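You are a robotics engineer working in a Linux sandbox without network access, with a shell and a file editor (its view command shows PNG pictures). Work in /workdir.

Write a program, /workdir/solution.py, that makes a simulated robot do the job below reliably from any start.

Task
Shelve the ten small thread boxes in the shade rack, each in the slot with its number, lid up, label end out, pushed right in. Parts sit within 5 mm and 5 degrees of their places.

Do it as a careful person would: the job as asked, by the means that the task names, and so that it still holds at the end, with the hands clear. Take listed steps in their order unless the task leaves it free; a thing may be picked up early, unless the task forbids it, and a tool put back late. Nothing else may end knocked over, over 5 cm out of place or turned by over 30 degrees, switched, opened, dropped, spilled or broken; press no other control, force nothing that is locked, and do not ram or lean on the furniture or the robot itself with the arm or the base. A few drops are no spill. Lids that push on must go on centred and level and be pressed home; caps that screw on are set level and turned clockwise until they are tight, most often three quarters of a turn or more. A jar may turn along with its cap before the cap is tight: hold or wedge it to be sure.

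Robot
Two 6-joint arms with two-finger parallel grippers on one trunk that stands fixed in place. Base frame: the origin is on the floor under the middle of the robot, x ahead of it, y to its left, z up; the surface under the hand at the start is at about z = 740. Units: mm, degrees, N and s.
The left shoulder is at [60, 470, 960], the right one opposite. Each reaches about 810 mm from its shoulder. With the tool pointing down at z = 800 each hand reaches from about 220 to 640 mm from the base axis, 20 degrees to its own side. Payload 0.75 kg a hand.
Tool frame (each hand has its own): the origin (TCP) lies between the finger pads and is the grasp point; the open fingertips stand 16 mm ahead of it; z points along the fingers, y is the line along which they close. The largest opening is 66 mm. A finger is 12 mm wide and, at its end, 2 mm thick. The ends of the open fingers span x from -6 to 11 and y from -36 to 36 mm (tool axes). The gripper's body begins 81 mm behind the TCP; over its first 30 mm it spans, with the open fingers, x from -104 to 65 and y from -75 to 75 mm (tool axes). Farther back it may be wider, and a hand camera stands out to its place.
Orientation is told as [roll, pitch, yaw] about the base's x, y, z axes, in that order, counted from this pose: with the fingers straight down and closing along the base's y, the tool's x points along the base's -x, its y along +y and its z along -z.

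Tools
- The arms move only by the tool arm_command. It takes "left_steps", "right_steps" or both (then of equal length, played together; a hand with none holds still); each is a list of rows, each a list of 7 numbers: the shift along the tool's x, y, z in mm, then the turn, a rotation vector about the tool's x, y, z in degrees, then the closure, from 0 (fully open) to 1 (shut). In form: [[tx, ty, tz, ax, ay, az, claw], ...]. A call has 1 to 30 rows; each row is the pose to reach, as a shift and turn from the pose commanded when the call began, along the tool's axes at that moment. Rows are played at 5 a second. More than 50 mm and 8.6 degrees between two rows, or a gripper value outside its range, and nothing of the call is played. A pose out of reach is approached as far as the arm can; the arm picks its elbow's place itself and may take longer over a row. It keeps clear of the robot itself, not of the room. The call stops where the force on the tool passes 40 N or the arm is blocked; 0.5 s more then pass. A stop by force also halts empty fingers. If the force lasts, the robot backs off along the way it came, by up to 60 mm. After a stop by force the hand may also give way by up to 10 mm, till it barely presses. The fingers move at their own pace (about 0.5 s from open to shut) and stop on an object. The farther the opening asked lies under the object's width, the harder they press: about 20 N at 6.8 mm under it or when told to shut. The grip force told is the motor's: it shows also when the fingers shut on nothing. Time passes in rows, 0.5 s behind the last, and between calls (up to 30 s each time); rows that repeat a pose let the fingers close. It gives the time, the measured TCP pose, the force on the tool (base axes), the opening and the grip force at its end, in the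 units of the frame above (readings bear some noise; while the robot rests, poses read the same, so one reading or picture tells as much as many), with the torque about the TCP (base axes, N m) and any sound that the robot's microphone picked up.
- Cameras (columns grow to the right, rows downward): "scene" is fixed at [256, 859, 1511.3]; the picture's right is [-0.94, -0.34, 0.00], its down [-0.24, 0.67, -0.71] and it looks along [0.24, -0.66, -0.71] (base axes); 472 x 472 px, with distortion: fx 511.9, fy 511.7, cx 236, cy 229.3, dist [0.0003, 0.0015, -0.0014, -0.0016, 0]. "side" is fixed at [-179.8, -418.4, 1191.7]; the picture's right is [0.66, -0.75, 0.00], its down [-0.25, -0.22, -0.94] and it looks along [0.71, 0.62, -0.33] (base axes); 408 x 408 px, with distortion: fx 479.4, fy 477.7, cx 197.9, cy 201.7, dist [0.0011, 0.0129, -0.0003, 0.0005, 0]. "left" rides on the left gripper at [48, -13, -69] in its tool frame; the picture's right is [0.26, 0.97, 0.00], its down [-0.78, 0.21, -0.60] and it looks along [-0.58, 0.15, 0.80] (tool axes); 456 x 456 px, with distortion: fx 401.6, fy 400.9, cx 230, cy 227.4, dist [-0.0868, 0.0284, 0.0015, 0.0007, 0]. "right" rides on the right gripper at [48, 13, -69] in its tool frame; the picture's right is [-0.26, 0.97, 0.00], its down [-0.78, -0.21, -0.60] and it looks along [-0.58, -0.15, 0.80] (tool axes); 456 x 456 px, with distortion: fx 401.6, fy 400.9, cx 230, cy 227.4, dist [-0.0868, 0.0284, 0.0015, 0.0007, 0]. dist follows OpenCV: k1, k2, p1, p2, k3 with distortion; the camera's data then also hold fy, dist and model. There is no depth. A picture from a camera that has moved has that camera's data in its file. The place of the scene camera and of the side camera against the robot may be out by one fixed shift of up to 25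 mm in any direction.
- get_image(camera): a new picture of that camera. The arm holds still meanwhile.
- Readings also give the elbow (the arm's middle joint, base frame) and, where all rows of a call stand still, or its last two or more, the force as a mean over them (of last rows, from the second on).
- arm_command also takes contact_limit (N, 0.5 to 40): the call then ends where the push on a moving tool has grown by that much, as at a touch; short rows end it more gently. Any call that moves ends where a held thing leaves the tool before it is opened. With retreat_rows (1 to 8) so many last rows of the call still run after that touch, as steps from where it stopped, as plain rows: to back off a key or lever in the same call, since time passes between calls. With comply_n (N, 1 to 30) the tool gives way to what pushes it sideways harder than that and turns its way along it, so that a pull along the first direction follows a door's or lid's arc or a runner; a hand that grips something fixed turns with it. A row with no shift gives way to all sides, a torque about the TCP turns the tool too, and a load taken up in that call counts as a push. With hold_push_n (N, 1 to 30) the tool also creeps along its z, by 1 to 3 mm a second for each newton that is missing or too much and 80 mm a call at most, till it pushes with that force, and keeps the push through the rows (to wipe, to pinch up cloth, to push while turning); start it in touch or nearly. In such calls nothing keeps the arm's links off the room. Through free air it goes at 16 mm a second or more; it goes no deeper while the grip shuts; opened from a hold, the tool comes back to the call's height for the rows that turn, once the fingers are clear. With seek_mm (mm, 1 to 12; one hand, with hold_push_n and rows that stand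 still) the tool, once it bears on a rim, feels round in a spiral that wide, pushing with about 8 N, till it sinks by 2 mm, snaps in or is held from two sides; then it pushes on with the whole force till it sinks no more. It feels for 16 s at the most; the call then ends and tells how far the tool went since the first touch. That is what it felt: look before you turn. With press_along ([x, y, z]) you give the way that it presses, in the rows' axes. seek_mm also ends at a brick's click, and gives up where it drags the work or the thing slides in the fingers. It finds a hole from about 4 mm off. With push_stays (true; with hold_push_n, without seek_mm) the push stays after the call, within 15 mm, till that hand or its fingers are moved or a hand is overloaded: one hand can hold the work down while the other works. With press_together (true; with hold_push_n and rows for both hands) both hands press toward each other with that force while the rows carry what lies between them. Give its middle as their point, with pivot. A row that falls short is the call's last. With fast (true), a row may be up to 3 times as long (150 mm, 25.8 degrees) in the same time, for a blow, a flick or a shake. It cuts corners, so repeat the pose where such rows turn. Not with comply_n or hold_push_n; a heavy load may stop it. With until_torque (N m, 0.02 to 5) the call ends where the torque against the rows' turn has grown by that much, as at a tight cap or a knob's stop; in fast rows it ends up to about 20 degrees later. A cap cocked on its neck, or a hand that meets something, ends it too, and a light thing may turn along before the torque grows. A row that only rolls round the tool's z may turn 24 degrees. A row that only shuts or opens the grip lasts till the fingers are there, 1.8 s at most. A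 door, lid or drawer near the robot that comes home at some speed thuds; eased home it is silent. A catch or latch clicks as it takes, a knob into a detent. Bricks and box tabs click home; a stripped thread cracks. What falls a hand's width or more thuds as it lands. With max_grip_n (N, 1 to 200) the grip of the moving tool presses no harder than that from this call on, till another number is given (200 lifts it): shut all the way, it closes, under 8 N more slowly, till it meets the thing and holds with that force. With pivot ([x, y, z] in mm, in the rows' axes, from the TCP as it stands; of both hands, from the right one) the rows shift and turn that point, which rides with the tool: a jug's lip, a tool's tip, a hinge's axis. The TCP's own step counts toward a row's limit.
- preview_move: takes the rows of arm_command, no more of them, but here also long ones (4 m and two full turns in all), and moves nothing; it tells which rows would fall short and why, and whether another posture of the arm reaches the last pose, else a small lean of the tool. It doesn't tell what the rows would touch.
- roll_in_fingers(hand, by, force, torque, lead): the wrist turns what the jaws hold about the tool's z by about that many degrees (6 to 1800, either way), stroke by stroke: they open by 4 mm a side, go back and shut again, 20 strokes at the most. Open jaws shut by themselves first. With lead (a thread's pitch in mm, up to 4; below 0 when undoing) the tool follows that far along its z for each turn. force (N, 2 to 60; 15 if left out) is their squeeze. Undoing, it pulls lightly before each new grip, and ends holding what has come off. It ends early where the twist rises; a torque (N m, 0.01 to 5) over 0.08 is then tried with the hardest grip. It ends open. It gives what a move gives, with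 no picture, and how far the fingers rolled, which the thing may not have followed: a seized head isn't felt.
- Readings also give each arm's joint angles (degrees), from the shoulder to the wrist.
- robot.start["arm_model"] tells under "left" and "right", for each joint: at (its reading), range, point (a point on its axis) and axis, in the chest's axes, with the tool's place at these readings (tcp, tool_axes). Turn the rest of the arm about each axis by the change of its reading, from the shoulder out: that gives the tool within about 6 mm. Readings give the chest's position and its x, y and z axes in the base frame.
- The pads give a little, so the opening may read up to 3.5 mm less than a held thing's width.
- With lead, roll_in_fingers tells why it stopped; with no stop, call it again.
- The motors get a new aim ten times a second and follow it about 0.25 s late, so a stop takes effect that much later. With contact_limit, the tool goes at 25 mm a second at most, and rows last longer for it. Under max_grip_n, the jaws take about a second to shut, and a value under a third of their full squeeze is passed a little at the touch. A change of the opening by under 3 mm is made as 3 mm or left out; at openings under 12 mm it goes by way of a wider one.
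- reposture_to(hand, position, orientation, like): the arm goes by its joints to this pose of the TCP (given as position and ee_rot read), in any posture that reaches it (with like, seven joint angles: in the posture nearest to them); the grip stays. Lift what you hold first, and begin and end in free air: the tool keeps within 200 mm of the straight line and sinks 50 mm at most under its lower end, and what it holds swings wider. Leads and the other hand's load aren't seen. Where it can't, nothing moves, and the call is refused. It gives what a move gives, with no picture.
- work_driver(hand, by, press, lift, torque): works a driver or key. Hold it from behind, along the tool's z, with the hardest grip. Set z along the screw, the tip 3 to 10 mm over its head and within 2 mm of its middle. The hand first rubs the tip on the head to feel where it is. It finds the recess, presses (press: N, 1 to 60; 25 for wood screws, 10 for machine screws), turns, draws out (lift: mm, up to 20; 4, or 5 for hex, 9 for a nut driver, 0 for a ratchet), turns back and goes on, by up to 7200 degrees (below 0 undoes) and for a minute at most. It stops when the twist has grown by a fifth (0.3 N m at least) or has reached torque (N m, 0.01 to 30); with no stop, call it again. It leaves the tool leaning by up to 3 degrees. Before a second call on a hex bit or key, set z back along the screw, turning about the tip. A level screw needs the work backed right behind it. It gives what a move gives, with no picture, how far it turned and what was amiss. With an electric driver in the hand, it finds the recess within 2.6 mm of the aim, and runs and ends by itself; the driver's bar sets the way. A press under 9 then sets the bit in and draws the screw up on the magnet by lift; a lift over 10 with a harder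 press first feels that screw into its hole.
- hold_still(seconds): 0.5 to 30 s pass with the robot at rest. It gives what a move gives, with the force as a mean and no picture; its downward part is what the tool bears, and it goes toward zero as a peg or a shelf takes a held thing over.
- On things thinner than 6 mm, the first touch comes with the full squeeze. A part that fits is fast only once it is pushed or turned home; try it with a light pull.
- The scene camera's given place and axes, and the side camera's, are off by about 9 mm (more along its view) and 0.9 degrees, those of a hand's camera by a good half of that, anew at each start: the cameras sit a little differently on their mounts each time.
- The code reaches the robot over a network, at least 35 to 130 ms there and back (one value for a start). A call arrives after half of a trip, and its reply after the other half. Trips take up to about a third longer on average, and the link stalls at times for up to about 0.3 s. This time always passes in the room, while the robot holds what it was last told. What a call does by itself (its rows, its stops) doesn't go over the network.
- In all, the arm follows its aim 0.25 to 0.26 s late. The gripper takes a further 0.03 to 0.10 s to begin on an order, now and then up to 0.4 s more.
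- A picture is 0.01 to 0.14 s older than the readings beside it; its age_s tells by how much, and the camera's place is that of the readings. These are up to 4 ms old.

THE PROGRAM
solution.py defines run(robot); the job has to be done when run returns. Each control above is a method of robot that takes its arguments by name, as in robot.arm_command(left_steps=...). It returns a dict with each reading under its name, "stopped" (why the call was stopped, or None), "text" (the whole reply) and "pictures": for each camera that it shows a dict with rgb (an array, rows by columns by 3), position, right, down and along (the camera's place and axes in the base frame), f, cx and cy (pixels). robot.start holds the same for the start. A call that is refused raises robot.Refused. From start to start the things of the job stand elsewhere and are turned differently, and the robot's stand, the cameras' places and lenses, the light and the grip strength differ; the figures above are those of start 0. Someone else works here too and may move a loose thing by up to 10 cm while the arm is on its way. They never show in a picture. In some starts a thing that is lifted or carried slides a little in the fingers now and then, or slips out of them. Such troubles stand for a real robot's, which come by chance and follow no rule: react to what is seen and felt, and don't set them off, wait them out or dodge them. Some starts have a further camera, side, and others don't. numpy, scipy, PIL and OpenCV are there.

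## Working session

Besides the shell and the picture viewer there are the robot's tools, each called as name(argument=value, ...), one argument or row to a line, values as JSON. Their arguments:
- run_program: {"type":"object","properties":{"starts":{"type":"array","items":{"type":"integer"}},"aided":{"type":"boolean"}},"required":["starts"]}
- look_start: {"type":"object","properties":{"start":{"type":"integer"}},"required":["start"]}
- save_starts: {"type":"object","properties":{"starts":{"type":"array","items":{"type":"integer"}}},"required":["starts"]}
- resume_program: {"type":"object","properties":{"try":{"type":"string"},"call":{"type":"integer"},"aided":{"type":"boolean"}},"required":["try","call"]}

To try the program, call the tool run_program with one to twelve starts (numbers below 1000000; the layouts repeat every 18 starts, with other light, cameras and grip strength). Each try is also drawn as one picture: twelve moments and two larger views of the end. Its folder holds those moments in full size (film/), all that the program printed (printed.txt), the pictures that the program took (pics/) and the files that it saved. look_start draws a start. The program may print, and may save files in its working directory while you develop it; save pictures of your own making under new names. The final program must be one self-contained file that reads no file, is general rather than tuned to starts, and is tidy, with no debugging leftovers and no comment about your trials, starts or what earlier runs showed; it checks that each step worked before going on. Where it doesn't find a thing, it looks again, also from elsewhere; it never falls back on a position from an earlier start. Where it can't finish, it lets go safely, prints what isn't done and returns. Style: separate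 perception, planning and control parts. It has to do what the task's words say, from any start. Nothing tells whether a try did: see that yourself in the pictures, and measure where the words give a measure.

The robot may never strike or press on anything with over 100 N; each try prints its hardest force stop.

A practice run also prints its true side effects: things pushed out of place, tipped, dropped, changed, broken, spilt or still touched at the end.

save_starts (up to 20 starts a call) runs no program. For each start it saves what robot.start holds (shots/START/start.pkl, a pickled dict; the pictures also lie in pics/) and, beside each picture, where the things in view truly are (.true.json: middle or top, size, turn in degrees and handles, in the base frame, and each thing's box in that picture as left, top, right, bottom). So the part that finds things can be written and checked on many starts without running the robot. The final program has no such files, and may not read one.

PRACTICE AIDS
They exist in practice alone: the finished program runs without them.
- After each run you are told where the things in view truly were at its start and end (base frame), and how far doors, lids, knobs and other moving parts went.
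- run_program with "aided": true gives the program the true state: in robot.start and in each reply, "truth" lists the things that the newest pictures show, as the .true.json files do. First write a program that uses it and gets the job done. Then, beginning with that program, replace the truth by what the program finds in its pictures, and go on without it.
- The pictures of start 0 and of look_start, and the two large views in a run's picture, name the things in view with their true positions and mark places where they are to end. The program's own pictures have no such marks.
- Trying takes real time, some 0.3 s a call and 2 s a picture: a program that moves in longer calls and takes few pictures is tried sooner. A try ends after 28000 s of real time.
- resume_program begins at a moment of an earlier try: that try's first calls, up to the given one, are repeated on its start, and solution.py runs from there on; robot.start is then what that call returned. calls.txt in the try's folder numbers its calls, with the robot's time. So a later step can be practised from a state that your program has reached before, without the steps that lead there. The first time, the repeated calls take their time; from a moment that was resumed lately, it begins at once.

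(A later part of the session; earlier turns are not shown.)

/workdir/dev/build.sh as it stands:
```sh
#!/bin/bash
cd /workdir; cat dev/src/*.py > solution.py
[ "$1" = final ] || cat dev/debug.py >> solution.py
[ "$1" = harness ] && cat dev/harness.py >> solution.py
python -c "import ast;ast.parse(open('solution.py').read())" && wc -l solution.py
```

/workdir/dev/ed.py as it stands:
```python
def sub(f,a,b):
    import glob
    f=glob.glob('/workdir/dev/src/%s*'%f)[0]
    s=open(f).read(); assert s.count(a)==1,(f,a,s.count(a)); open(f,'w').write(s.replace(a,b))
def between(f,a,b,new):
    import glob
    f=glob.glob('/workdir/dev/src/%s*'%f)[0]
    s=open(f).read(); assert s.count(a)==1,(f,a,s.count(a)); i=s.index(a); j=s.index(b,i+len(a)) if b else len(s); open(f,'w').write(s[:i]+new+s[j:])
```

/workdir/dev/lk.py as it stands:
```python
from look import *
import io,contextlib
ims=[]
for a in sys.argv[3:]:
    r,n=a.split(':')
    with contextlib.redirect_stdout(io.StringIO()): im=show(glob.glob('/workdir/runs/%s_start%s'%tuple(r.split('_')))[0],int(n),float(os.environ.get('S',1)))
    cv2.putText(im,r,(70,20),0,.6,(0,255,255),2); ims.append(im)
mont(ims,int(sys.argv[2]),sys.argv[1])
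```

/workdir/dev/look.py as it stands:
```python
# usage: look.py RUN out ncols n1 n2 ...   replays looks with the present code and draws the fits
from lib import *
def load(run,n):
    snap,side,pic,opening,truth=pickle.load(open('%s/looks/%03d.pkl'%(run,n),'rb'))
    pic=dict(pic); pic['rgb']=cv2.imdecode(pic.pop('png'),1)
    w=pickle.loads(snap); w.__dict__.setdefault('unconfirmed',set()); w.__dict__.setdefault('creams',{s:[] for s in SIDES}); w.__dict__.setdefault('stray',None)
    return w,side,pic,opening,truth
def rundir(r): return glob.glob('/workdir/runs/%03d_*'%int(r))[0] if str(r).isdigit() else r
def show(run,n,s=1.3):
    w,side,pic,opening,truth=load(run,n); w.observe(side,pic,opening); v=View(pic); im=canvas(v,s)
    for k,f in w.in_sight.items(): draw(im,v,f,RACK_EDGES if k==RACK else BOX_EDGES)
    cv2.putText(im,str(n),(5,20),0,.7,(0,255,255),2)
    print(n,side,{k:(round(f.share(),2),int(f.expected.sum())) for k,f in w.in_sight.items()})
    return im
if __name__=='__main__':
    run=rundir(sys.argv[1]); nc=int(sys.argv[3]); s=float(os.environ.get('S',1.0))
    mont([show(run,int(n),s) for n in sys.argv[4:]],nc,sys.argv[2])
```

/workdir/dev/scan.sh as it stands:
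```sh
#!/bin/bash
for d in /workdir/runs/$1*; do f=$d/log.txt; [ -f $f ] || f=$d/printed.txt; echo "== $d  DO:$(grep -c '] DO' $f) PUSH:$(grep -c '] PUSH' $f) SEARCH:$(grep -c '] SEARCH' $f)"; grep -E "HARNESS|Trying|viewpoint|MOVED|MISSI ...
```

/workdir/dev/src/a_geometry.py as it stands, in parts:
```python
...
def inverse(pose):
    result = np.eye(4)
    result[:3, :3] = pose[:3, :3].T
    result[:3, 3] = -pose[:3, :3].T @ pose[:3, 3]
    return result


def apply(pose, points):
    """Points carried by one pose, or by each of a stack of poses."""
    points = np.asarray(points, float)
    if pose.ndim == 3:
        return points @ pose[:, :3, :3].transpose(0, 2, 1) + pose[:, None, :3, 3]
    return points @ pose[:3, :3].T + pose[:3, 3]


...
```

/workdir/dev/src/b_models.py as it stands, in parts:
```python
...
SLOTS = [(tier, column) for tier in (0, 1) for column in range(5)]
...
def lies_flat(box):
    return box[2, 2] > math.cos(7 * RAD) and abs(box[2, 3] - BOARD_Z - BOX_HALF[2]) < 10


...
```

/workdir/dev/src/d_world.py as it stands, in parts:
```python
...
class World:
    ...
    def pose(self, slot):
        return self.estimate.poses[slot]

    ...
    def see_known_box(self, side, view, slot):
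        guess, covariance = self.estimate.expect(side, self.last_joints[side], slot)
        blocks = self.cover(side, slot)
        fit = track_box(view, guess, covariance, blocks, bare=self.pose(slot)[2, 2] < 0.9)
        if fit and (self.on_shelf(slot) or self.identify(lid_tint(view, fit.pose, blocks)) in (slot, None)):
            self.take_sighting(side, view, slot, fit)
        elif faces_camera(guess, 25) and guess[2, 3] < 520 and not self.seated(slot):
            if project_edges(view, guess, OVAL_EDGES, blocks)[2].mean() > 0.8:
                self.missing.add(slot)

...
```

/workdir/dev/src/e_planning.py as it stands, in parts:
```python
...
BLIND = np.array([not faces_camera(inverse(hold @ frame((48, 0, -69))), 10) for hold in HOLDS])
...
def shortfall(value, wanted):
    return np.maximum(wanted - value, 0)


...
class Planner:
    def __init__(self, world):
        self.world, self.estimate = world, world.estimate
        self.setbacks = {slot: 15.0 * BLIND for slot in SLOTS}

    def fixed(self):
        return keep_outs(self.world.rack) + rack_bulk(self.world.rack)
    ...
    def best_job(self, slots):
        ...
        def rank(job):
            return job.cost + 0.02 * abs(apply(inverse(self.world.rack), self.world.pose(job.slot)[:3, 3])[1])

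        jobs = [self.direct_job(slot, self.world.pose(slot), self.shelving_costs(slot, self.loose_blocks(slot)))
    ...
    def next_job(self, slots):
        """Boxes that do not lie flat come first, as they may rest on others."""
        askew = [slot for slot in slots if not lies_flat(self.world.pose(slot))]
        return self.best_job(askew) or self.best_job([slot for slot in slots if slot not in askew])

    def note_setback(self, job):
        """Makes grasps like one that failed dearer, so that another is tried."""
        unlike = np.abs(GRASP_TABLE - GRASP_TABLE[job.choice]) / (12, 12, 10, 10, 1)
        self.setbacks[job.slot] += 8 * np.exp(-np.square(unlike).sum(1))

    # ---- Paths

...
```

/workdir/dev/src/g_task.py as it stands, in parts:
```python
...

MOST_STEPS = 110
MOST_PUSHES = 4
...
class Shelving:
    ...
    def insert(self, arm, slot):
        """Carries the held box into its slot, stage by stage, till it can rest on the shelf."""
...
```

run_program(
  starts=[0,1,4,5,6,7,8,9],
  aided=true,
)

```text
start 0: the program ran to its end; ended at 968 s after 510 calls; force stops 0; side effects: none; picture: runs/012_start0/film.png
truly, at the start (base frame, mm): small thread box middle [346.0, -81.0, 767.0], turned -97.0 degrees; small thread box middle [395.0, 539.0, 767.0], turned -89.0 degrees; small thread box middle [550.0, -15.0, 767.0], turned -91.0 degrees; small thread box middle [371.0, 300.0, 767.0], turned -155.0 degrees; small thread box middle [370.0, 69.0, 767.0], turned 14.0 degrees; small thread box middle [550.0, 395.0, 767.0], turned 89.0 degrees; small thread box middle [569.0, -120.0, 767.0], turned -131.0 degrees; small thread box middle [390.0, 457.0, 767.0], turned -90.0 degrees; small thread box middle [395.0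, -159.0, 767.0], turned 91.0 degrees; small thread box middle [519.0, 514.0, 767.0], turned -160.0 degrees; shade rack middle [584.0, 190.0, 821.0], turned -90.0 degrees; shade rack board middle [585.0, 190.0, 743.0], turned -90.0 degrees
truly, at the end (base frame, mm): small thread box middle [595.0, 302.0, 867.0], turned -90.0 degrees; small thread box middle [595.0, 246.0, 867.0], turned -90.0 degrees; small thread box middle [595.0, 190.0, 867.0], turned -90.0 degrees; small thread box middle [595.0, 133.0, 867.0], turned -90.0 degrees; small thread box middle [595.0, 79.0, 867.0], turned -90.0 degrees; small thread box middle [595.0, 303.0, 801.0], turned -90.0 degrees; small thread box middle [595.0, 247.0, 801.0], turned -90.0 degrees; small thread box middle [595.0, 189.0, 801.0], turned -90.0 degrees; small thread box middle [595.0, 134.0, 801.0], turned -90.0 degrees; small thread box middle [595.0, 78.0, 801.0], turned -90.0 degrees; orange banded cone middle [365.0, 627.0, 787.0], turned 70.0 degrees; purple banded cone middle [443.0, 627.0, 787.0], turned -150.0 degrees; knurled nut middle [555.0, -550.0, 825.0], turned -90.0 degrees; cracked drive wheel middle [555.0, -550.0, 809.0], turned 0.0 degrees; pink banded cone middle [365.0, 705.0, 787.0], turned 0.0 degrees; new drive wheel middle [535.0, -430.0, 768.0], turned 0.0 degrees
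Trying again: the box slipped out.
Trying again: the box slipped out.
Trying again: things are not where they were.
Trying again: the box slipped out.
Trying again: the box slipped out.
Trying again: harness.
Trying again: things are not where they were.

start 1: the program ran to its end; ended at 955 s after 456 calls; force stops 0; side effects: none; picture: runs/012_start1/film.png
truly, at the start (base frame, mm): small thread box middle [390.0, 23.0, 767.0], turned -90.0 degrees; small thread box middle [454.0, 629.0, 767.0], turned -97.0 degrees; small thread box middle [550.0, 85.0, 767.0], turned -91.0 degrees; small thread box middle [338.0, 426.0, 767.0], turned 26.0 degrees; small thread box middle [332.0, 161.0, 767.0], turned -37.0 degrees; small thread box middle [565.0, 505.0, 767.0], turned -93.0 degrees; small thread box middle [550.0, 0.0, 767.0], turned -89.0 degrees; small thread box middle [390.0, 557.0, 767.0], turned -90.0 degrees; small thread box middle [395.0, -59.0, 767.0], turned 91.0 degrees; small thread box middle [561.0, 613.0, 767.0], turned -6.0 degrees; shade rack middle [584.0, 290.0, 821.0], turned -90.0 degrees
truly, at the end (base frame, mm): small thread box middle [595.0, 403.0, 867.0], turned -90.0 degrees; small thread box middle [595.0, 347.0, 867.0], turned -90.0 degrees; small thread box middle [595.0, 291.0, 867.0], turned -90.0 degrees; small thread box middle [593.0, 235.0, 867.0], turned -90.0 degrees; small thread box middle [595.0, 177.0, 867.0], turned -90.0 degrees; small thread box middle [595.0, 403.0, 801.0], turned -90.0 degrees; small thread box middle [595.0, 347.0, 801.0], turned -90.0 degrees; small thread box middle [595.0, 291.0, 801.0], turned -90.0 degrees; small thread box middle [595.0, 234.0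, 801.0], turned -90.0 degrees; small thread box middle [595.0, 177.0, 801.0], turned -90.0 degrees; knurled nut middle [555.0, -450.0, 825.0], turned -90.0 degrees; cracked drive wheel middle [555.0, -450.0, 809.0], turned 0.0 degrees; orange banded cone middle [365.0, 727.0, 787.0], turned 70.0 degrees; bobbin winder middle [555.0, -500.0, 790.0], turned -90.0 degrees; purple banded cone middle [443.0, 727.0, 787.0], turned -150.0 degrees; new drive wheel middle [535.0, -330.0, 768.0], turned 0.0 degrees
Trying again: things are not where they were.
Trying again: the box slipped out.
Trying again: things are not where they were.
Trying again: the box slipped out.
Trying again: the box slipped out.
Trying again: harness.

start 4: the program ran to its end; ended at 1037 s after 355 calls; force stops 0; side effects: none; picture: runs/012_start4/film.png
truly, at the start (base frame, mm): small thread box middle [390.0, 23.0, 767.0], turned -90.0 degrees; small thread box middle [398.0, 652.0, 767.0], turned -88.0 degrees; small thread box middle [529.0, 69.0, 767.0], turned 177.0 degrees; small thread box middle [420.0, 392.0, 767.0], turned 37.0 degrees; small thread box middle [446.0, 197.0, 767.0], turned -14.0 degrees; small thread box middle [550.0, 495.0, 767.0], turned 89.0 degrees; small thread box middle [582.0, -40.0, 767.0], turned -98.0 degrees; small thread box middle [390.0, 557.0, 767.0], turned -90.0 degrees; small thread box middle [395.0, -59.0, 767.0], turned 91.0 degrees; small thread box middle [561.0, 633.0, 767.0], turned 122.0 degrees; shade rack middle [584.0, 290.0, 821.0], turned -90.0 degrees; shade rack board middle [585.0, 290.0, 743.0], turned -90.0 degrees
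truly, at the end (base frame, mm): small thread box middle [385.0, 56.0, 771.0], turned 7.0 degrees; small thread box middle [398.0, 652.0, 767.0], turned -88.0 degrees; small thread box middle [529.0, 69.0, 767.0], turned 178.0 degrees; small thread box middle [420.0, 392.0, 767.0], turned 37.0 degrees; small thread box middle [595.0, 177.0, 867.0], turned -90.0 degrees; small thread box middle [550.0, 495.0, 767.0], turned 89.0 degrees; small thread box middle [582.0, -40.0, 767.0], turned -98.0 degrees; small thread box middle [390.0, 557.0, 767.0], turned -90.0 degrees; small thread box middle [395.0, -59.0, 767.0], turned 91.0 degrees; small thread box middle [561.0, 633.0, 767.0], turned 123.0 degrees; knurled nut middle [555.0, -450.0, 825.0], turned -90.0 degrees; cracked drive wheel middle [555.0, -450.0, 809.0], turned 0.0 degrees; orange banded cone middle [365.0, 727.0, 787.0], turned 70.0 degrees; bobbin winder middle [555.0, -500.0, 790.0], turned -90.0 degrees; new drive wheel middle [535.0, -330.0, 768.0], turned 0.0 degrees; purple banded cone middle [443.0, 727.0, 787.0], turned -150.0 degrees
Trying again: the box slipped out.
Trying again: things are not where they were.
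Trying again: things are not where they were.
Trying again: things are not where they were.
Trying again: things are not where they were.
Trying again: things are not where they were.
Trying again: things are not where they were.
Trying again: things are not where they were.
Trying again: things are not where they were.
Trying again: things are not where they were.
Trying again: things are not where they were.
Trying again: things are not where they were.
Trying again: things are not where they were.
Trying again: things are not where they were.
Trying again: things are not where they were.
Trying again: things are not where they were.
Trying again: things are not where they were.
Trying again: things are not where they were.
Trying again: things are not where they were.
Trying again: things are not where they were.
Trying again: things are not where they were.
Trying again: things are not where they were.
Trying again: things are not where they were.
Trying again: things are not where they were.
Trying again: things are not where they were.
Trying again: things are not where they were.
Trying again: things are not where they were.
Trying again: things are not where they were.
Trying again: things are not where they were.
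Trying again: things are not where they were.
Trying again: things are not where they were.
Trying again: things are not where they were.
Trying again: things are not where they were.
Trying again: things are not where they were.
Trying again: things are not where they were.
Trying again: things are not where they were.
Not done: lower shelf, slot 1 from the left.
Not done: lower shelf, slot 2 from the left.
Not done: lower shelf, slot 3 from the left.
Not done: lower shelf, slot 4 from the left.
Not done: lower shelf, slot 5 from the left.
Not done: upper shelf, slot 1 from the left.
Not done: upper shelf, slot 2 from the left.
Not done: upper shelf, slot 3 from the left.
Not done: upper shelf, slot 4 from the left.

start 5: the program ran to its end; ended at 1207 s after 589 calls; force stops 0; side effects: none; picture: runs/012_start5/film.png
truly, at the start (base frame, mm): small thread box middle [340.0, -27.0, 767.0], turned -90.0 degrees; small thread box middle [345.0, 589.0, 767.0], turned -89.0 degrees; small thread box middle [500.0, 35.0, 767.0], turned -91.0 degrees; small thread box middle [337.0, 388.0, 767.0], turned -100.0 degrees; small thread box middle [352.0, 97.0, 767.0], turned 32.0 degrees; small thread box middle [500.0, 445.0, 767.0], turned 89.0 degrees; small thread box middle [504.0, -93.0, 767.0], turned -35.0 degrees; small thread box middle [366.0, 506.0, 767.0], turned -86.0 degrees; small thread box middle [341.0, -122.0, 767.0], turned 58.0 degrees; small thread box middle [500.0, 530.0, 767.0], turned -89.0 degrees; new drive wheel middle [485.0, -380.0, 768.0], turned 0.0 degrees; shade rack middle [534.0, 240.0, 821.0], turned -90.0 degrees; peg block middle [485.0, -380.0, 753.0], turned -90.0 degrees; shade rack board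 middle [535.0, 240.0, 743.0], turned -90.0 degrees
truly, at the end (base frame, mm): small thread box middle [545.0, 352.0, 867.0], turned -90.0 degrees; small thread box middle [545.0, 297.0, 867.0], turned -90.0 degrees; small thread box middle [545.0, 240.0, 867.0], turned -90.0 degrees; small thread box middle [545.0, 184.0, 867.0], turned -90.0 degrees; small thread box middle [545.0, 128.0, 867.0], turned -90.0 degrees; small thread box middle [545.0, 353.0, 801.0], turned -90.0 degrees; small thread box middle [545.0, 296.0, 801.0], turned -90.0 degrees; small thread box middle [545.0, 239.0, 801.0], turned -90.0 degrees; small thread box middle [545.0, 184.0, 801.0], turned -90.0 degrees; small thread box middle [545.0, 129.0, 801.0], turned -90.0 degrees; knurled nut middle [505.0, -500.0, 825.0], turned -90.0 degrees; cracked drive wheel middle [505.0, -500.0, 809.0], turned 0.0 degrees; orange banded cone middle [315.0, 677.0, 787.0], turned 70.0 degrees; purple banded cone middle [393.0, 677.0, 787.0], turned -150.0 degrees; new drive wheel middle [485.0, -380.0, 768.0], turned 0.0 degrees; bobbin winder middle [505.0, -550.0, 790.0], turned -90.0 degrees
Trying again: the box slipped out.
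Trying again: the box slipped out.
Trying again: the box slipped out.
Trying again: things are not where they were.
Trying again: the box slid in the fingers.
Trying again: the box slipped out.
Trying again: harness.

start 6: the program ran to its end; ended at 1025 s after 508 calls; force stops 0; side effects: none; picture: runs/012_start6/film.png
truly, at the start (base frame, mm): small thread box middle [357.0, 5.0, 767.0], turned -68.0 degrees; small thread box middle [395.0, 589.0, 767.0], turned -89.0 degrees; small thread box middle [550.0, 35.0, 767.0], turned -91.0 degrees; small thread box middle [382.0, 391.0, 767.0], turned 36.0 degrees; small thread box middle [414.0, 127.0, 767.0], turned 134.0 degrees; small thread box middle [550.0, 445.0, 767.0], turned 89.0 degrees; small thread box middle [550.0, -50.0, 767.0], turned -89.0 degrees; small thread box middle [390.0, 507.0, 767.0], turned -90.0 degrees; small thread box middle [395.0, -109.0, 767.0], turned 91.0 degrees; small thread box middle [562.0, 560.0, 767.0], turned -74.0 degrees; shade rack middle [584.0, 240.0, 821.0], turned -90.0 degrees
truly, at the end (base frame, mm): small thread box middle [595.0, 352.0, 867.0], turned -90.0 degrees; small thread box middle [595.0, 296.0, 867.0], turned -90.0 degrees; small thread box middle [595.0, 240.0, 867.0], turned -90.0 degrees; small thread box middle [595.0, 183.0, 867.0], turned -90.0 degrees; small thread box middle [595.0, 129.0, 867.0], turned -90.0 degrees; small thread box middle [595.0, 353.0, 801.0], turned -90.0 degrees; small thread box middle [595.0, 297.0, 801.0], turned -90.0 degrees; small thread box middle [595.0, 240.0, 801.0], turned -90.0 degrees; small thread box middle [595.0, 186.0, 801.0], turned -90.0 degrees; small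 thread box middle [595.0, 129.0, 801.0], turned -90.0 degrees; knurled nut middle [555.0, -500.0, 825.0], turned -90.0 degrees; orange banded cone middle [365.0, 677.0, 787.0], turned 70.0 degrees; cracked drive wheel middle [555.0, -500.0, 809.0], turned 0.0 degrees; purple banded cone middle [443.0, 677.0, 787.0], turned -150.0 degrees; new drive wheel middle [535.0, -380.0, 768.0], turned 0.0 degrees; bobbin winder middle [555.0, -550.0, 790.0], turned -90.0 degrees
truly, parts that move: order carton right bottom flap turns from 90 (shut) to 0 (open) degrees: -0 at the start, -0 to -0 on the way, -0 at the end
Trying again: the box slipped out.
Trying again: the box slipped out.
Trying again: the box slipped out.
Trying again: harness.

start 7: the program ran to its end; ended at 1044 s after 515 calls; force stops 0; side effects: none; picture: runs/012_start7/film.png
truly, at the start (base frame, mm): small thread box middle [390.0, -77.0, 767.0], turned -90.0 degrees; small thread box middle [395.0, 539.0, 767.0], turned -89.0 degrees; small thread box middle [550.0, -15.0, 767.0], turned -91.0 degrees; small thread box middle [355.0, 339.0, 767.0], turned 87.0 degrees; small thread box middle [454.0, 92.0, 767.0], turned -174.0 degrees; small thread box middle [550.0, 395.0, 767.0], turned 89.0 degrees; small thread box middle [550.0, -100.0, 767.0], turned -89.0 degrees; small thread box middle [390.0, 457.0, 767.0], turned -90.0 degrees; small thread box middle [395.0, -159.0, 767.0], turned 91.0 degrees; small thread box middle [566.0, 505.0, 767.0], turned 36.0 degrees; new drive wheel middle [535.0, -430.0, 768.0], turned 0.0 degrees; peg block middle [535.0, -430.0, 753.0], turned -90.0 degrees; knurled nut middle [555.0, -550.0, 825.0], turned -90.0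 degrees; cracked drive wheel middle [555.0, -550.0, 809.0], turned 0.0 degrees
truly, at the end (base frame, mm): small thread box middle [595.0, 302.0, 867.0], turned -90.0 degrees; small thread box middle [595.0, 246.0, 867.0], turned -90.0 degrees; small thread box middle [595.0, 190.0, 867.0], turned -90.0 degrees; small thread box middle [595.0, 135.0, 867.0], turned -90.0 degrees; small thread box middle [595.0, 77.0, 867.0], turned -90.0 degrees; small thread box middle [595.0, 301.0, 801.0], turned -90.0 degrees; small thread box middle [595.0, 246.0, 801.0], turned -90.0 degrees; small thread box middle [595.0, 190.0, 801.0], turned -90.0 degrees; small thread box middle [595.0, 135.0, 801.0], turned -90.0 degrees; small thread box middle [595.0, 78.0, 801.0], turned -90.0 degrees; orange banded cone middle [365.0, 627.0, 787.0], turned 70.0 degrees; purple banded cone middle [443.0, 627.0, 787.0], turned -150.0 degrees; knurled nut middle [555.0, -550.0, 825.0], turned -90.0 degrees; pink banded cone middle [365.0, 705.0, 787.0], turned 0.0 degrees; cracked drive wheel middle [555.0, -550.0, 809.0], turned 0.0 degrees; new drive wheel middle [535.0, -430.0, 768.0], turned 0.0 degrees
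Trying again: the box slipped out.
Trying again: the box slipped out.
Trying again: the box slipped out.
Trying again: the box slipped out.
Trying again: harness.

start 8: the program ran to its end; ended at 1230 s after 599 calls; force stops 0; side effects: none; picture: runs/012_start8/film.png
truly, at the start (base frame, mm): small thread box middle [340.0, -127.0, 767.0], turned -90.0 degrees; small thread box middle [345.0, 489.0, 767.0], turned -89.0 degrees; small thread box middle [500.0, -65.0, 767.0], turned -91.0 degrees; small thread box middle [328.0, 254.0, 767.0], turned 155.0 degrees; small thread box middle [294.0, 23.0, 767.0], turned 13.0 degrees; small thread box middle [500.0, 345.0, 767.0], turned 89.0 degrees; small thread box middle [493.0, -185.0, 767.0], turned 31.0 degrees; small thread box middle [340.0, 407.0, 767.0], turned -90.0 degrees; small thread box middle [345.0, -209.0, 767.0], turned 91.0 degrees; small thread box middle [535.0, 436.0, 767.0], turned -59.0 degrees; shade rack middle [534.0, 140.0, 821.0], turned -90.0 degrees; shade rack board middle [535.0, 140.0, 743.0], turned -90.0 degrees; leaflet middle [734.0, 140.0, 879.0], turned -90.0 degrees
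truly, at the end (base frame, mm): small thread box middle [545.0, 251.0, 867.0], turned -90.0 degrees; small thread box middle [545.0, 196.0, 867.0], turned -90.0 degrees; small thread box middle [545.0, 141.0, 867.0], turned -90.0 degrees; small thread box middle [545.0, 85.0, 867.0], turned -90.0 degrees; small thread box middle [545.0, 29.0, 867.0], turned -90.0 degrees; small thread box middle [545.0, 252.0, 801.0], turned -90.0 degrees; small thread box middle [545.0, 197.0, 801.0], turned -90.0 degrees; small thread box middle [545.0, 140.0, 801.0], turned -90.0 degrees; small thread box middle [545.0, 85.0, 801.0], turned -90.0 degrees; small thread box middle [545.0, 29.0, 801.0], turned -90.0 degrees; orange banded cone middle [315.0, 577.0, 787.0], turned 70.0 degrees; purple banded cone middle [393.0, 577.0, 787.0], turned -150.0 degrees; knurled nut middle [505.0, -600.0, 825.0], turned -90.0 degrees; pink banded cone middle [315.0, 655.0, 787.0], turned 0.0 degrees; new drive wheel middle [485.0, -480.0, 768.0], turned 0.0 degrees; cracked drive wheel middle [505.0, -600.0, 809.0], turned 0.0 degrees
Trying again: the box slipped out.
Trying again: the box slipped out.
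Trying again: the fingers did not close on the box.
Trying again: things are not where they were.
Trying again: the box slipped out.
Trying again: the box slid in the fingers.
Trying again: the box slipped out.
Trying again: the box slipped out.
Trying again: harness.

start 9: the program ran to its end; ended at 871 s after 438 calls; force stops 0; side effects: none; picture: runs/012_start9/film.png
truly, at the start (base frame, mm): small thread box middle [390.0, 23.0, 767.0], turned -90.0 degrees; small thread box middle [395.0, 639.0, 767.0], turned -89.0 degrees; small thread box middle [550.0, 85.0, 767.0], turned -91.0 degrees; small thread box middle [344.0, 489.0, 767.0], turned 95.0 degrees; small thread box middle [368.0, 148.0, 767.0], turned -27.0 degrees; small thread box middle [577.0, 495.0, 767.0], turned -112.0 degrees; small thread box middle [539.0, -48.0, 767.0], turned -130.0 degrees; small thread box middle [390.0, 557.0, 767.0], turned -90.0 degrees; small thread box middle [355.0, -78.0, 767.0], turned 148.0 degrees; small thread box middle [550.0, 580.0, 767.0], turned -89.0 degrees; new drive wheel middle [535.0, -330.0, 768.0], turned 0.0 degrees; peg block middle [535.0, -330.0, 753.0], turned -90.0 degrees; shade rack middle [584.0, 290.0, 821.0], turned -90.0 degrees
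truly, at the end (base frame, mm): small thread box middle [595.0, 402.0, 867.0], turned -90.0 degrees; small thread box middle [595.0, 347.0, 867.0], turned -90.0 degrees; small thread box middle [595.0, 289.0, 867.0], turned -90.0 degrees; small thread box middle [595.0, 235.0, 867.0], turned -90.0 degrees; small thread box middle [595.0, 177.0, 867.0], turned -90.0 degrees; small thread box middle [595.0, 403.0, 801.0], turned -90.0 degrees; small thread box middle [595.0, 347.0, 801.0], turned -90.0 degrees; small thread box middle [595.0, 289.0, 801.0], turned -90.0 degrees; small thread box middle [595.0, 233.0, 801.0], turned -90.0 degrees; small thread box middle [595.0, 177.0, 801.0], turned -90.0 degrees; knurled nut middle [555.0, -450.0, 825.0], turned -90.0 degrees; cracked drive wheel middle [555.0, -450.0, 809.0], turned 0.0 degrees; orange banded cone middle [365.0, 727.0, 787.0], turned 70.0 degrees; bobbin winder middle [555.0, -500.0, 790.0], turned -90.0 degrees; purple banded cone middle [443.0, 727.0, 787.0], turned -150.0 degrees; new drive wheel middle [535.0, -330.0, 768.0], turned 0.0 degrees
Trying again: the box slipped out.
Trying again: the box slipped out.
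Trying again: things are not where they were.
Trying again: the box slipped out.
Trying again: harness.
```

```bash
cd /workdir/dev; grep -E "\] (DO|HARNESS|PUT|SAY|SEARCH)|look " ../runs/012_start4/log.txt | sed -n '26,62p' | sed -E 's/dtool \[[^]]*\]//; s/ +/ /g' | cut -c1-200; S=.9 python lk.py /workdir/v/a.png 4 012_4:{24,25,26,27,28,29,30,31}
```

```text
[64 125] look 23 l 10:0.94/159 01:1.00/49 held [-33.3 -0. 3.1 0.2 -11.9 -0.2] True 
[66 138] HARNESS side (1, 0) [-200.7 -240.9 85.2 -71.2 0.2 -0.2]
[67 140] SAY Trying again: the box slipped out.
[67 140] SEARCH (1, 0)
[70 149] look 24 l rack:1.00/139 01:1.00/169 03:1.00/120 12:1.00/134 14:0.99/163 
[70 149] SEARCH (1, 0)
[72 151] look 25 l rack:0.96/349 10:0.80/46 12:1.00/130 13:0.99/136 14:0.97/60 MOVED 10[-5. 4.4 -3.3 2.8 -1.5 -3.5] 
[72 151] DO ('left', (1, 0), '29', array([ 0., 16., 6., 0., 0.]), 1, array([376.1, 46.5, 826. , -68.3, -3.4, -2.1]), array([397.7, 138.8, -58.5]))
[74 157] look 26 l rack:0.99/119 01:1.00/91 14:0.95/151 12:0.99/134 
[74 157] SAY Trying again: things are not where they were.
[74 157] SEARCH (1, 0)
[76 159] look 27 l rack:1.00/141 01:0.99/169 03:0.99/99 12:1.00/134 14:1.00/161 
[76 159] SEARCH (1, 0)
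[78 162] look 28 l rack:0.97/342 10:0.83/46 12:0.99/129 13:0.98/141 14:0.96/57 
[78 162] DO ('right', (1, 0), '31', array([-14., 16., 0., 0., 0.]), 1, array([376. , 46.7, 824.7, -67.9, -3.9, -2.7]), array([397.7, 108.7, -58.5]))
[81 176] look 29 r 01:0.99/169 12:0.99/101 
[81 176] SAY Trying again: things are not where they were.
[81 176] SEARCH (1, 0)
[84 186] look 30 l rack:1.00/141 01:0.99/169 03:1.00/109 12:1.00/134 14:1.00/162 
[84 186] SEARCH (1, 0)
[86 189] look 31 l rack:0.97/345 10:0.83/46 12:0.99/129 13:0.99/139 14:0.97/59 
[86 189] DO ('right', (1, 0), '34', array([14., 16., 6., 0., 0.]), 1, array([375.5, 46.8, 824.1, -67.8, -4.2, -3. ]), array([397.2, 108.5, -58.6]))
[89 202] look 32 r 01:0.99/169 12:0.98/90 
[89 202] SAY Trying again: things are not where they were.
[89 202] SEARCH (1, 0)
[92 212] look 33 l rack:1.00/146 01:1.00/169 03:1.00/115 12:1.00/134 14:1.00/162 
[92 212] SEARCH (1, 0)
[94 215] look 34 l rack:0.97/336 10:0.83/46 12:1.00/130 13:0.98/140 14:0.98/55 
[94 215] DO ('right', (1, 0), '34', array([-14., 16., 6., 0., 180.]), 1, array([375.4, 46.9, 823.8, -67.7, -4.2, -3.1]), array([397.2, 108.5, -78.2]))
[98 233] look 35 r 
[98 233] SAY Trying again: things are not where they were.
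[98 233] SEARCH (1, 0)
[102 248] look 36 l rack:1.00/143 01:0.99/169 03:1.00/110 12:1.00/134 14:0.99/163 
[102 248] SEARCH (1, 0)
[104 250] look 37 l rack:0.97/342 10:0.85/46 12:1.00/130 13:0.98/139 14:0.96/57 
[104 250] DO ('right', (1, 0), '34', array([ 0., 16., -12., 0., 0.]), 1, array([375.4, 47. , 823.5, -67.7, -4.3, -3.1]), array([397.2, 108.5, -78.2]))
[107 263] look 38 r 01:1.00/106 12:1.00/121 
```

View /workdir/v/a.png

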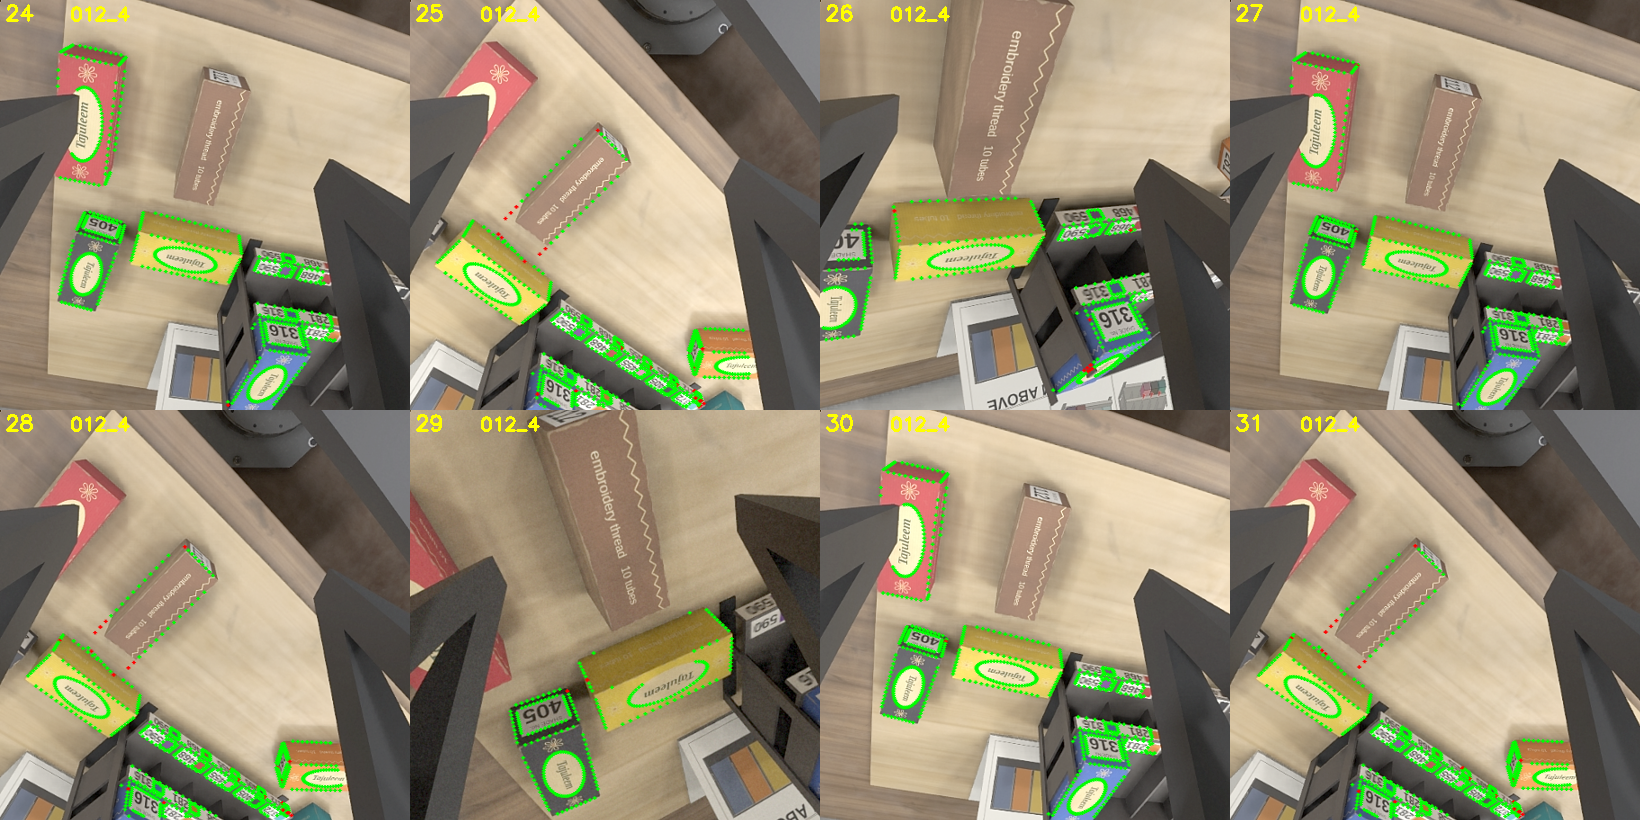

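```bash
cd /workdir/dev; cat > /tmp/e1.py <<'EOF'
import sys; sys.path.insert(0,'/workdir/dev')
from ed import *
sub('d','bare=self.pose(slot)[2, 2] < 0.9)','bare=self.pose(slot)[2, 2] < 0.9 and slot not in self.missing)')
sub('e','''        self.setbacks = {slot: 15.0 * BLIND for slot in SLOTS}
''','''        self.setbacks = {slot: 15.0 * BLIND for slot in SLOTS}
        self.failures = dict.fromkeys(SLOTS, 0)
''')
sub('e','''            return job.cost + 0.02 * abs(apply(inverse(self.world.rack), self.world.pose(job.slot)[:3, 3])[1])
''','''            aside = abs(apply(inverse(self.world.rack), self.world.pose(job.slot)[:3, 3])[1])
            return job.cost + 0.02 * aside + 10 * shortfall(2, self.failures[job.slot])
''')
sub('e','''if not lies_flat(self.world.pose(slot))]''','''if not lies_flat(self.world.pose(slot)) and self.failures[slot] < 5]''')
sub('e','''        self.setbacks[job.slot] += 8 * np.exp(-np.square(unlike).sum(1))
''','''        self.setbacks[job.slot] += 8 * np.exp(-np.square(unlike).sum(1))
        self.failures[job.slot] += 1
''')
sub('g','MOST_STEPS = 110','MOST_STEPS = 160')
EOF
python /tmp/e1.py; N=22 W=150 ./scan.sh 012 | grep -vE "look [0-9] |look 1[01] |TEXT|slipped" | awk '/^==/{p=($2!~/start4/)} p' | head -130
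```

```text
== /workdir/runs/012_start0  DO:21 PUSH:10 SEARCH:7
[75 147] HARNESS side (1, 4) [-201.8 -93.6 87.6 -67.6 -26.8 38.5]
[82 167] look 25 l MOVED 14[ 78.7 23.4 -14.7 0. 28.6 84.8] 
[175 339] HARNESS lean (1, 1) [-94.8 305. 95.2 0.5 -0.1 159.5]
[179 349] look 54 l MOVED 11[ 12.7 21.8 -58.1 -3.4 3.9 -10.2] MISSING {(0, 4)}
[181 350] look 55 l MOVED 11[ -2.5 -5.5 -2.9 -15.2 8.6 -1.1] 
[185 359] look 57 l MOVED 11[-3.3 -2.4 13.1 -2. 6.9 3.6] 
[185 359] SAY Trying again: things are not where they were.
[325 615] STOPPED arm_command stopped in row 16 (left hand): the held thing left the tool; the commanded pose is now the measured one
[329 621] look 97 l MOVED 12[ -19.6 -31.9 -111.1 0.9 0.1 0.5] 
[338 636] HARNESS entry (1, 2) [-125.3 0.2 141.2 -0.2 -0. 0. ]
[341 640] look 101 l MOVED 12[ -5.2 1.4 -106.8 3.3 -16.3 0.6] 
[349 655] HARNESS rack
[350 660] SAY Trying again: harness.
[350 660] PUT_LOAD_ASIDE 
[473 899] look 144 r MOVED 01[-1.3 0.3 3.6 0.2 -0.1 -0.2] 
[476 910] look 145 l MOVED 01[ 52. -19.1 0.9 0.1 0.3 -0.8] 
== /workdir/runs/012_start1  DO:18 PUSH:10 SEARCH:6
[61 121] look 22 l MISSING {(1, 3)}
[63 122] SAY Trying again: things are not where they were.
[65 129] look 24 l MOVED 13[-51.4 11.9 -0.2 -0.1 -0.1 0.1] 
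[77 159] HARNESS side (1, 2) [-169.6 -178.9 85.7 -76.3 0.8 -0.5]
[83 173] look 29 l MOVED 12[ -1.9 37.4 -9.4 -14.2 1.9 -0.8] 
[85 179] look 30 l MOVED 12[ 3.3 20.2 5.9 0. -1.6 0.5] 
[85 179] SAY Trying again: things are not where they were.
[102 219] look 35 l MOVED 12[ 2.6 -10.9 -24.9 27.9 -0.2 0.2] 
[168 375] HARNESS lean (1, 3) [-189.2 308.2 95.6 -0. 0.3 -130.1]
[171 383] look 55 l MOVED 13[ 1. -2.2 -25.7 -4.8 -4.8 -2.3] MISSING {(1, 1), (0, 2)}
[173 385] look 56 l MOVED 13[-2.6 2.3 -4.7 3.2 3.5 1.5] 
[296 625] HARNESS entry (1, 1) [-124.6 57.5 139. -0.1 -0. -0.3]
[299 631] look 95 l MOVED 11[ -5.1 1.1 -101. 3.2 -18.1 0.9] 
[351 741] HARNESS rack
[353 749] SAY Trying again: harness.
[353 749] PUT_LOAD_ASIDE 
== /workdir/runs/012_start5  DO:23 PUSH:10 SEARCH:19
[69 139] HARNESS side (1, 2) [-167.4 0.8 87.6 -81.6 0.2 -0.5]
[75 150] look 25 l MOVED 12[-8.4 62.2 -2.3 -7.9 2.9 0.6] 
[88 199] HARNESS over (1, 2) [-199.5 1.4 73.2 -164.7 4.9 -1.5]
[94 212] look 30 l MOVED 12[ 5.7 40.9 37.6 74.5 -9.5 -5.4] 
[109 243] look 35 l MOVED 12[ 0.1 -13.8 -23.2 28.5 -2. 6.1] 
[146 314] HARNESS lean (0, 2) [-209.2 314.9 97. 0.1 0.4 -178.9]
[164 378] look 54 l MOVED 02[ -7.6 37.6 -68.1 7.3 -125.5 -127.1] 
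[166 388] SAY Trying again: things are not where they were.
[176 407] look 59 l held [-42. 16. -0. -89.6 -9.4 9.4] False 
[181 417] SAY Trying again: the box slid in the fingers.
[206 478] look 70 l MOVED 02[ -2.5 10.9 -22.2 -1.1 -43. -172.5] 
[280 615] HARNESS entry (1, 1) [-126.4 56.8 137.7 -0.4 0.1 0.2]
[283 620] look 91 l MOVED 11[ -3.8 1.2 -99.4 1.1 -18.2 -0.5] 
[335 723] HARNESS rack
== /workdir/runs/012_start6  DO:19 PUSH:10 SEARCH:7
[75 160] HARNESS side (1, 4) [-168.5 -90.3 86.1 35.8 -87.5 -111.5]
[81 177] look 25 l MOVED 14[-16.1 -62.6 -4.7 13.5 -2. 0.2] 
[100 222] look 30 l MOVED 14[ -0.7 15.6 -27. -27.7 -0.3 1.1] 
[165 343] HARNESS lean (0, 2) [-202.9 307.1 96.1 0.2 0. 1. ]
[172 360] look 52 l MOVED 02[ -1.8 -42. -71. 90.1 -0.3 0.6] 
[189 400] look 58 l MOVED 02[ -0.7 13.3 -24.1 -28.1 -1.6 -6.5] 
[260 534] HARNESS entry (1, 2) [-126.1 -0.2 140.5 -0.2 0.2 0.1]
[263 540] look 80 l MOVED 12[ -6. 1.1 -106. 2.6 -16.1 0.8] 
[345 694] HARNESS rack
[347 702] SAY Trying again: harness.
[347 702] PUT_LOAD_ASIDE 
== /workdir/runs/012_start7  DO:20 PUSH:10 SEARCH:7
[69 145] HARNESS side (1, 4) [-170.2 -90.2 85.1 64.8 -32.8 -46.8]
[74 155] look 24 l MOVED 14[ -6.7 -60.4 -11.1 -3.4 -31.3 177. ] 
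[91 199] look 29 l MOVED 14[ -0.8 -11.1 -24. 1.5 -42.4 170.7] 
[158 344] HARNESS lean (0, 4) [ -25.7 235.8 95.5 0.2 0.7 -130.4]
[163 354] look 51 l MOVED 04[-32.1 -73.8 -72.2 87.2 -29.4 -28.9] 
[174 383] HARNESS over (0, 4) [-198.3 180.5 75.3 18.5 -176.3 -23.8]
[179 393] look 56 l MOVED 04[ -4.2 -41.1 40.2 -74.7 7.9 -5.2] 
[194 425] look 61 l MOVED 04[ 1.3 15.1 -25.4 -28. -0.3 -0.4] 
[242 511] HARNESS entry (1, 1) [-126.6 56. 138.7 -0.1 0.1 0.1]
[245 516] look 74 l MOVED 11[ -6.4 1.2 -103. 2.9 -16.9 0.9] 
[327 669] HARNESS rack
[328 675] SAY Trying again: harness.
[328 675] PUT_LOAD_ASIDE 
== /workdir/runs/012_start8  DO:26 PUSH:10 SEARCH:13
[66 133] STOPPED arm_command stopped in row 8 (left hand): the held thing left the tool; the commanded pose is now the measured one
[70 141] look 23 l MOVED 14[-17.2 0.9 -58.5 -0.3 0.4 0.1] 
[79 163] HARNESS side (0, 2) [-200.4 238.8 83.2 70.9 0. -0.3]
[86 181] look 29 l MOVED 02[-25.4 -50.5 -13. 111.6 -11.7 5. ] 
[88 192] look 30 l MOVED 02[ 1.9 1.4 3.2 -0.8 3. -1.1] 
[96 204] SAY Trying again: the fingers did not close on the box.
[99 217] SAY Trying again: things are not where they were.
[104 229] look 35 l MOVED 02[ -1. -3.9 3.7 -90.4 -0.5 -0.3] 
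[113 255] HARNESS over (0, 2) [-200.2 239.5 73.3 163.9 -12.6 -2.3]
[122 281] look 42 l MOVED 02[ -7.9 -37. 41.8 -74.8 3.6 -3.7] 
[130 299] look 45 l held [-14. 16. -0. -90. -0. 0.] False 
[135 308] SAY Trying again: the box slid in the fingers.
[151 335] look 51 l MOVED 02[ 0.7 13.4 -22.4 -28.2 -1.6 -6.5] 
[196 416] HARNESS lean (0, 4) [-26.9 239.1 95.7 -0.3 0.2 -0.9]
[201 423] look 65 l MOVED 04[ 2.3 38.3 -72.2 -89.2 -4.8 4.2] 
== /workdir/runs/012_start9  DO:17 PUSH:10 SEARCH:5
[67 140] HARNESS side (1, 2) [-169.4 -180.7 85.7 -73.8 0.6 -0.7]
[73 153] look 25 l MOVED 12[ 4.8 60.7 -9.2 -16.8 3.5 -0.7] 
[88 185] look 30 l MOVED 12[ 0.9 -13. -25.3 28.2 -0.1 2.3] 
[152 305] HARNESS lean (0, 0) [-174.3 303.5 96.5 -0.2 0.2 19.8]
[155 312] look 51 l MOVED 00[ -7.9 7.2 -20.2 10.4 -27. 175. ] 
[158 320] look 52 l MOVED 00[ -8.6 9.4 -8. -12.4 27.6 -174.5] MISSING {(1, 1), (0, 2)}
[158 320] SAY Trying again: things are not where they were.
[256 511] HARNESS entry (1, 1) [-125.5 56. 139.5 0.1 0. 0.1]
[259 516] look 83 l MOVED 11[ -4.5 0.6 -102.6 2.7 -16.9 0.5] 
[328 642] HARNESS rack
[329 647] SAY Trying again: harness.
[329 647] PUT_LOAD_ASIDE 
```

```bash
cd /workdir/dev; ./build.sh; cp -r src src_013; awk 'length>120{print FILENAME": "FNR}' src/*.py
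```

```text
2085 solution.py
src/b_models.py: 126
```

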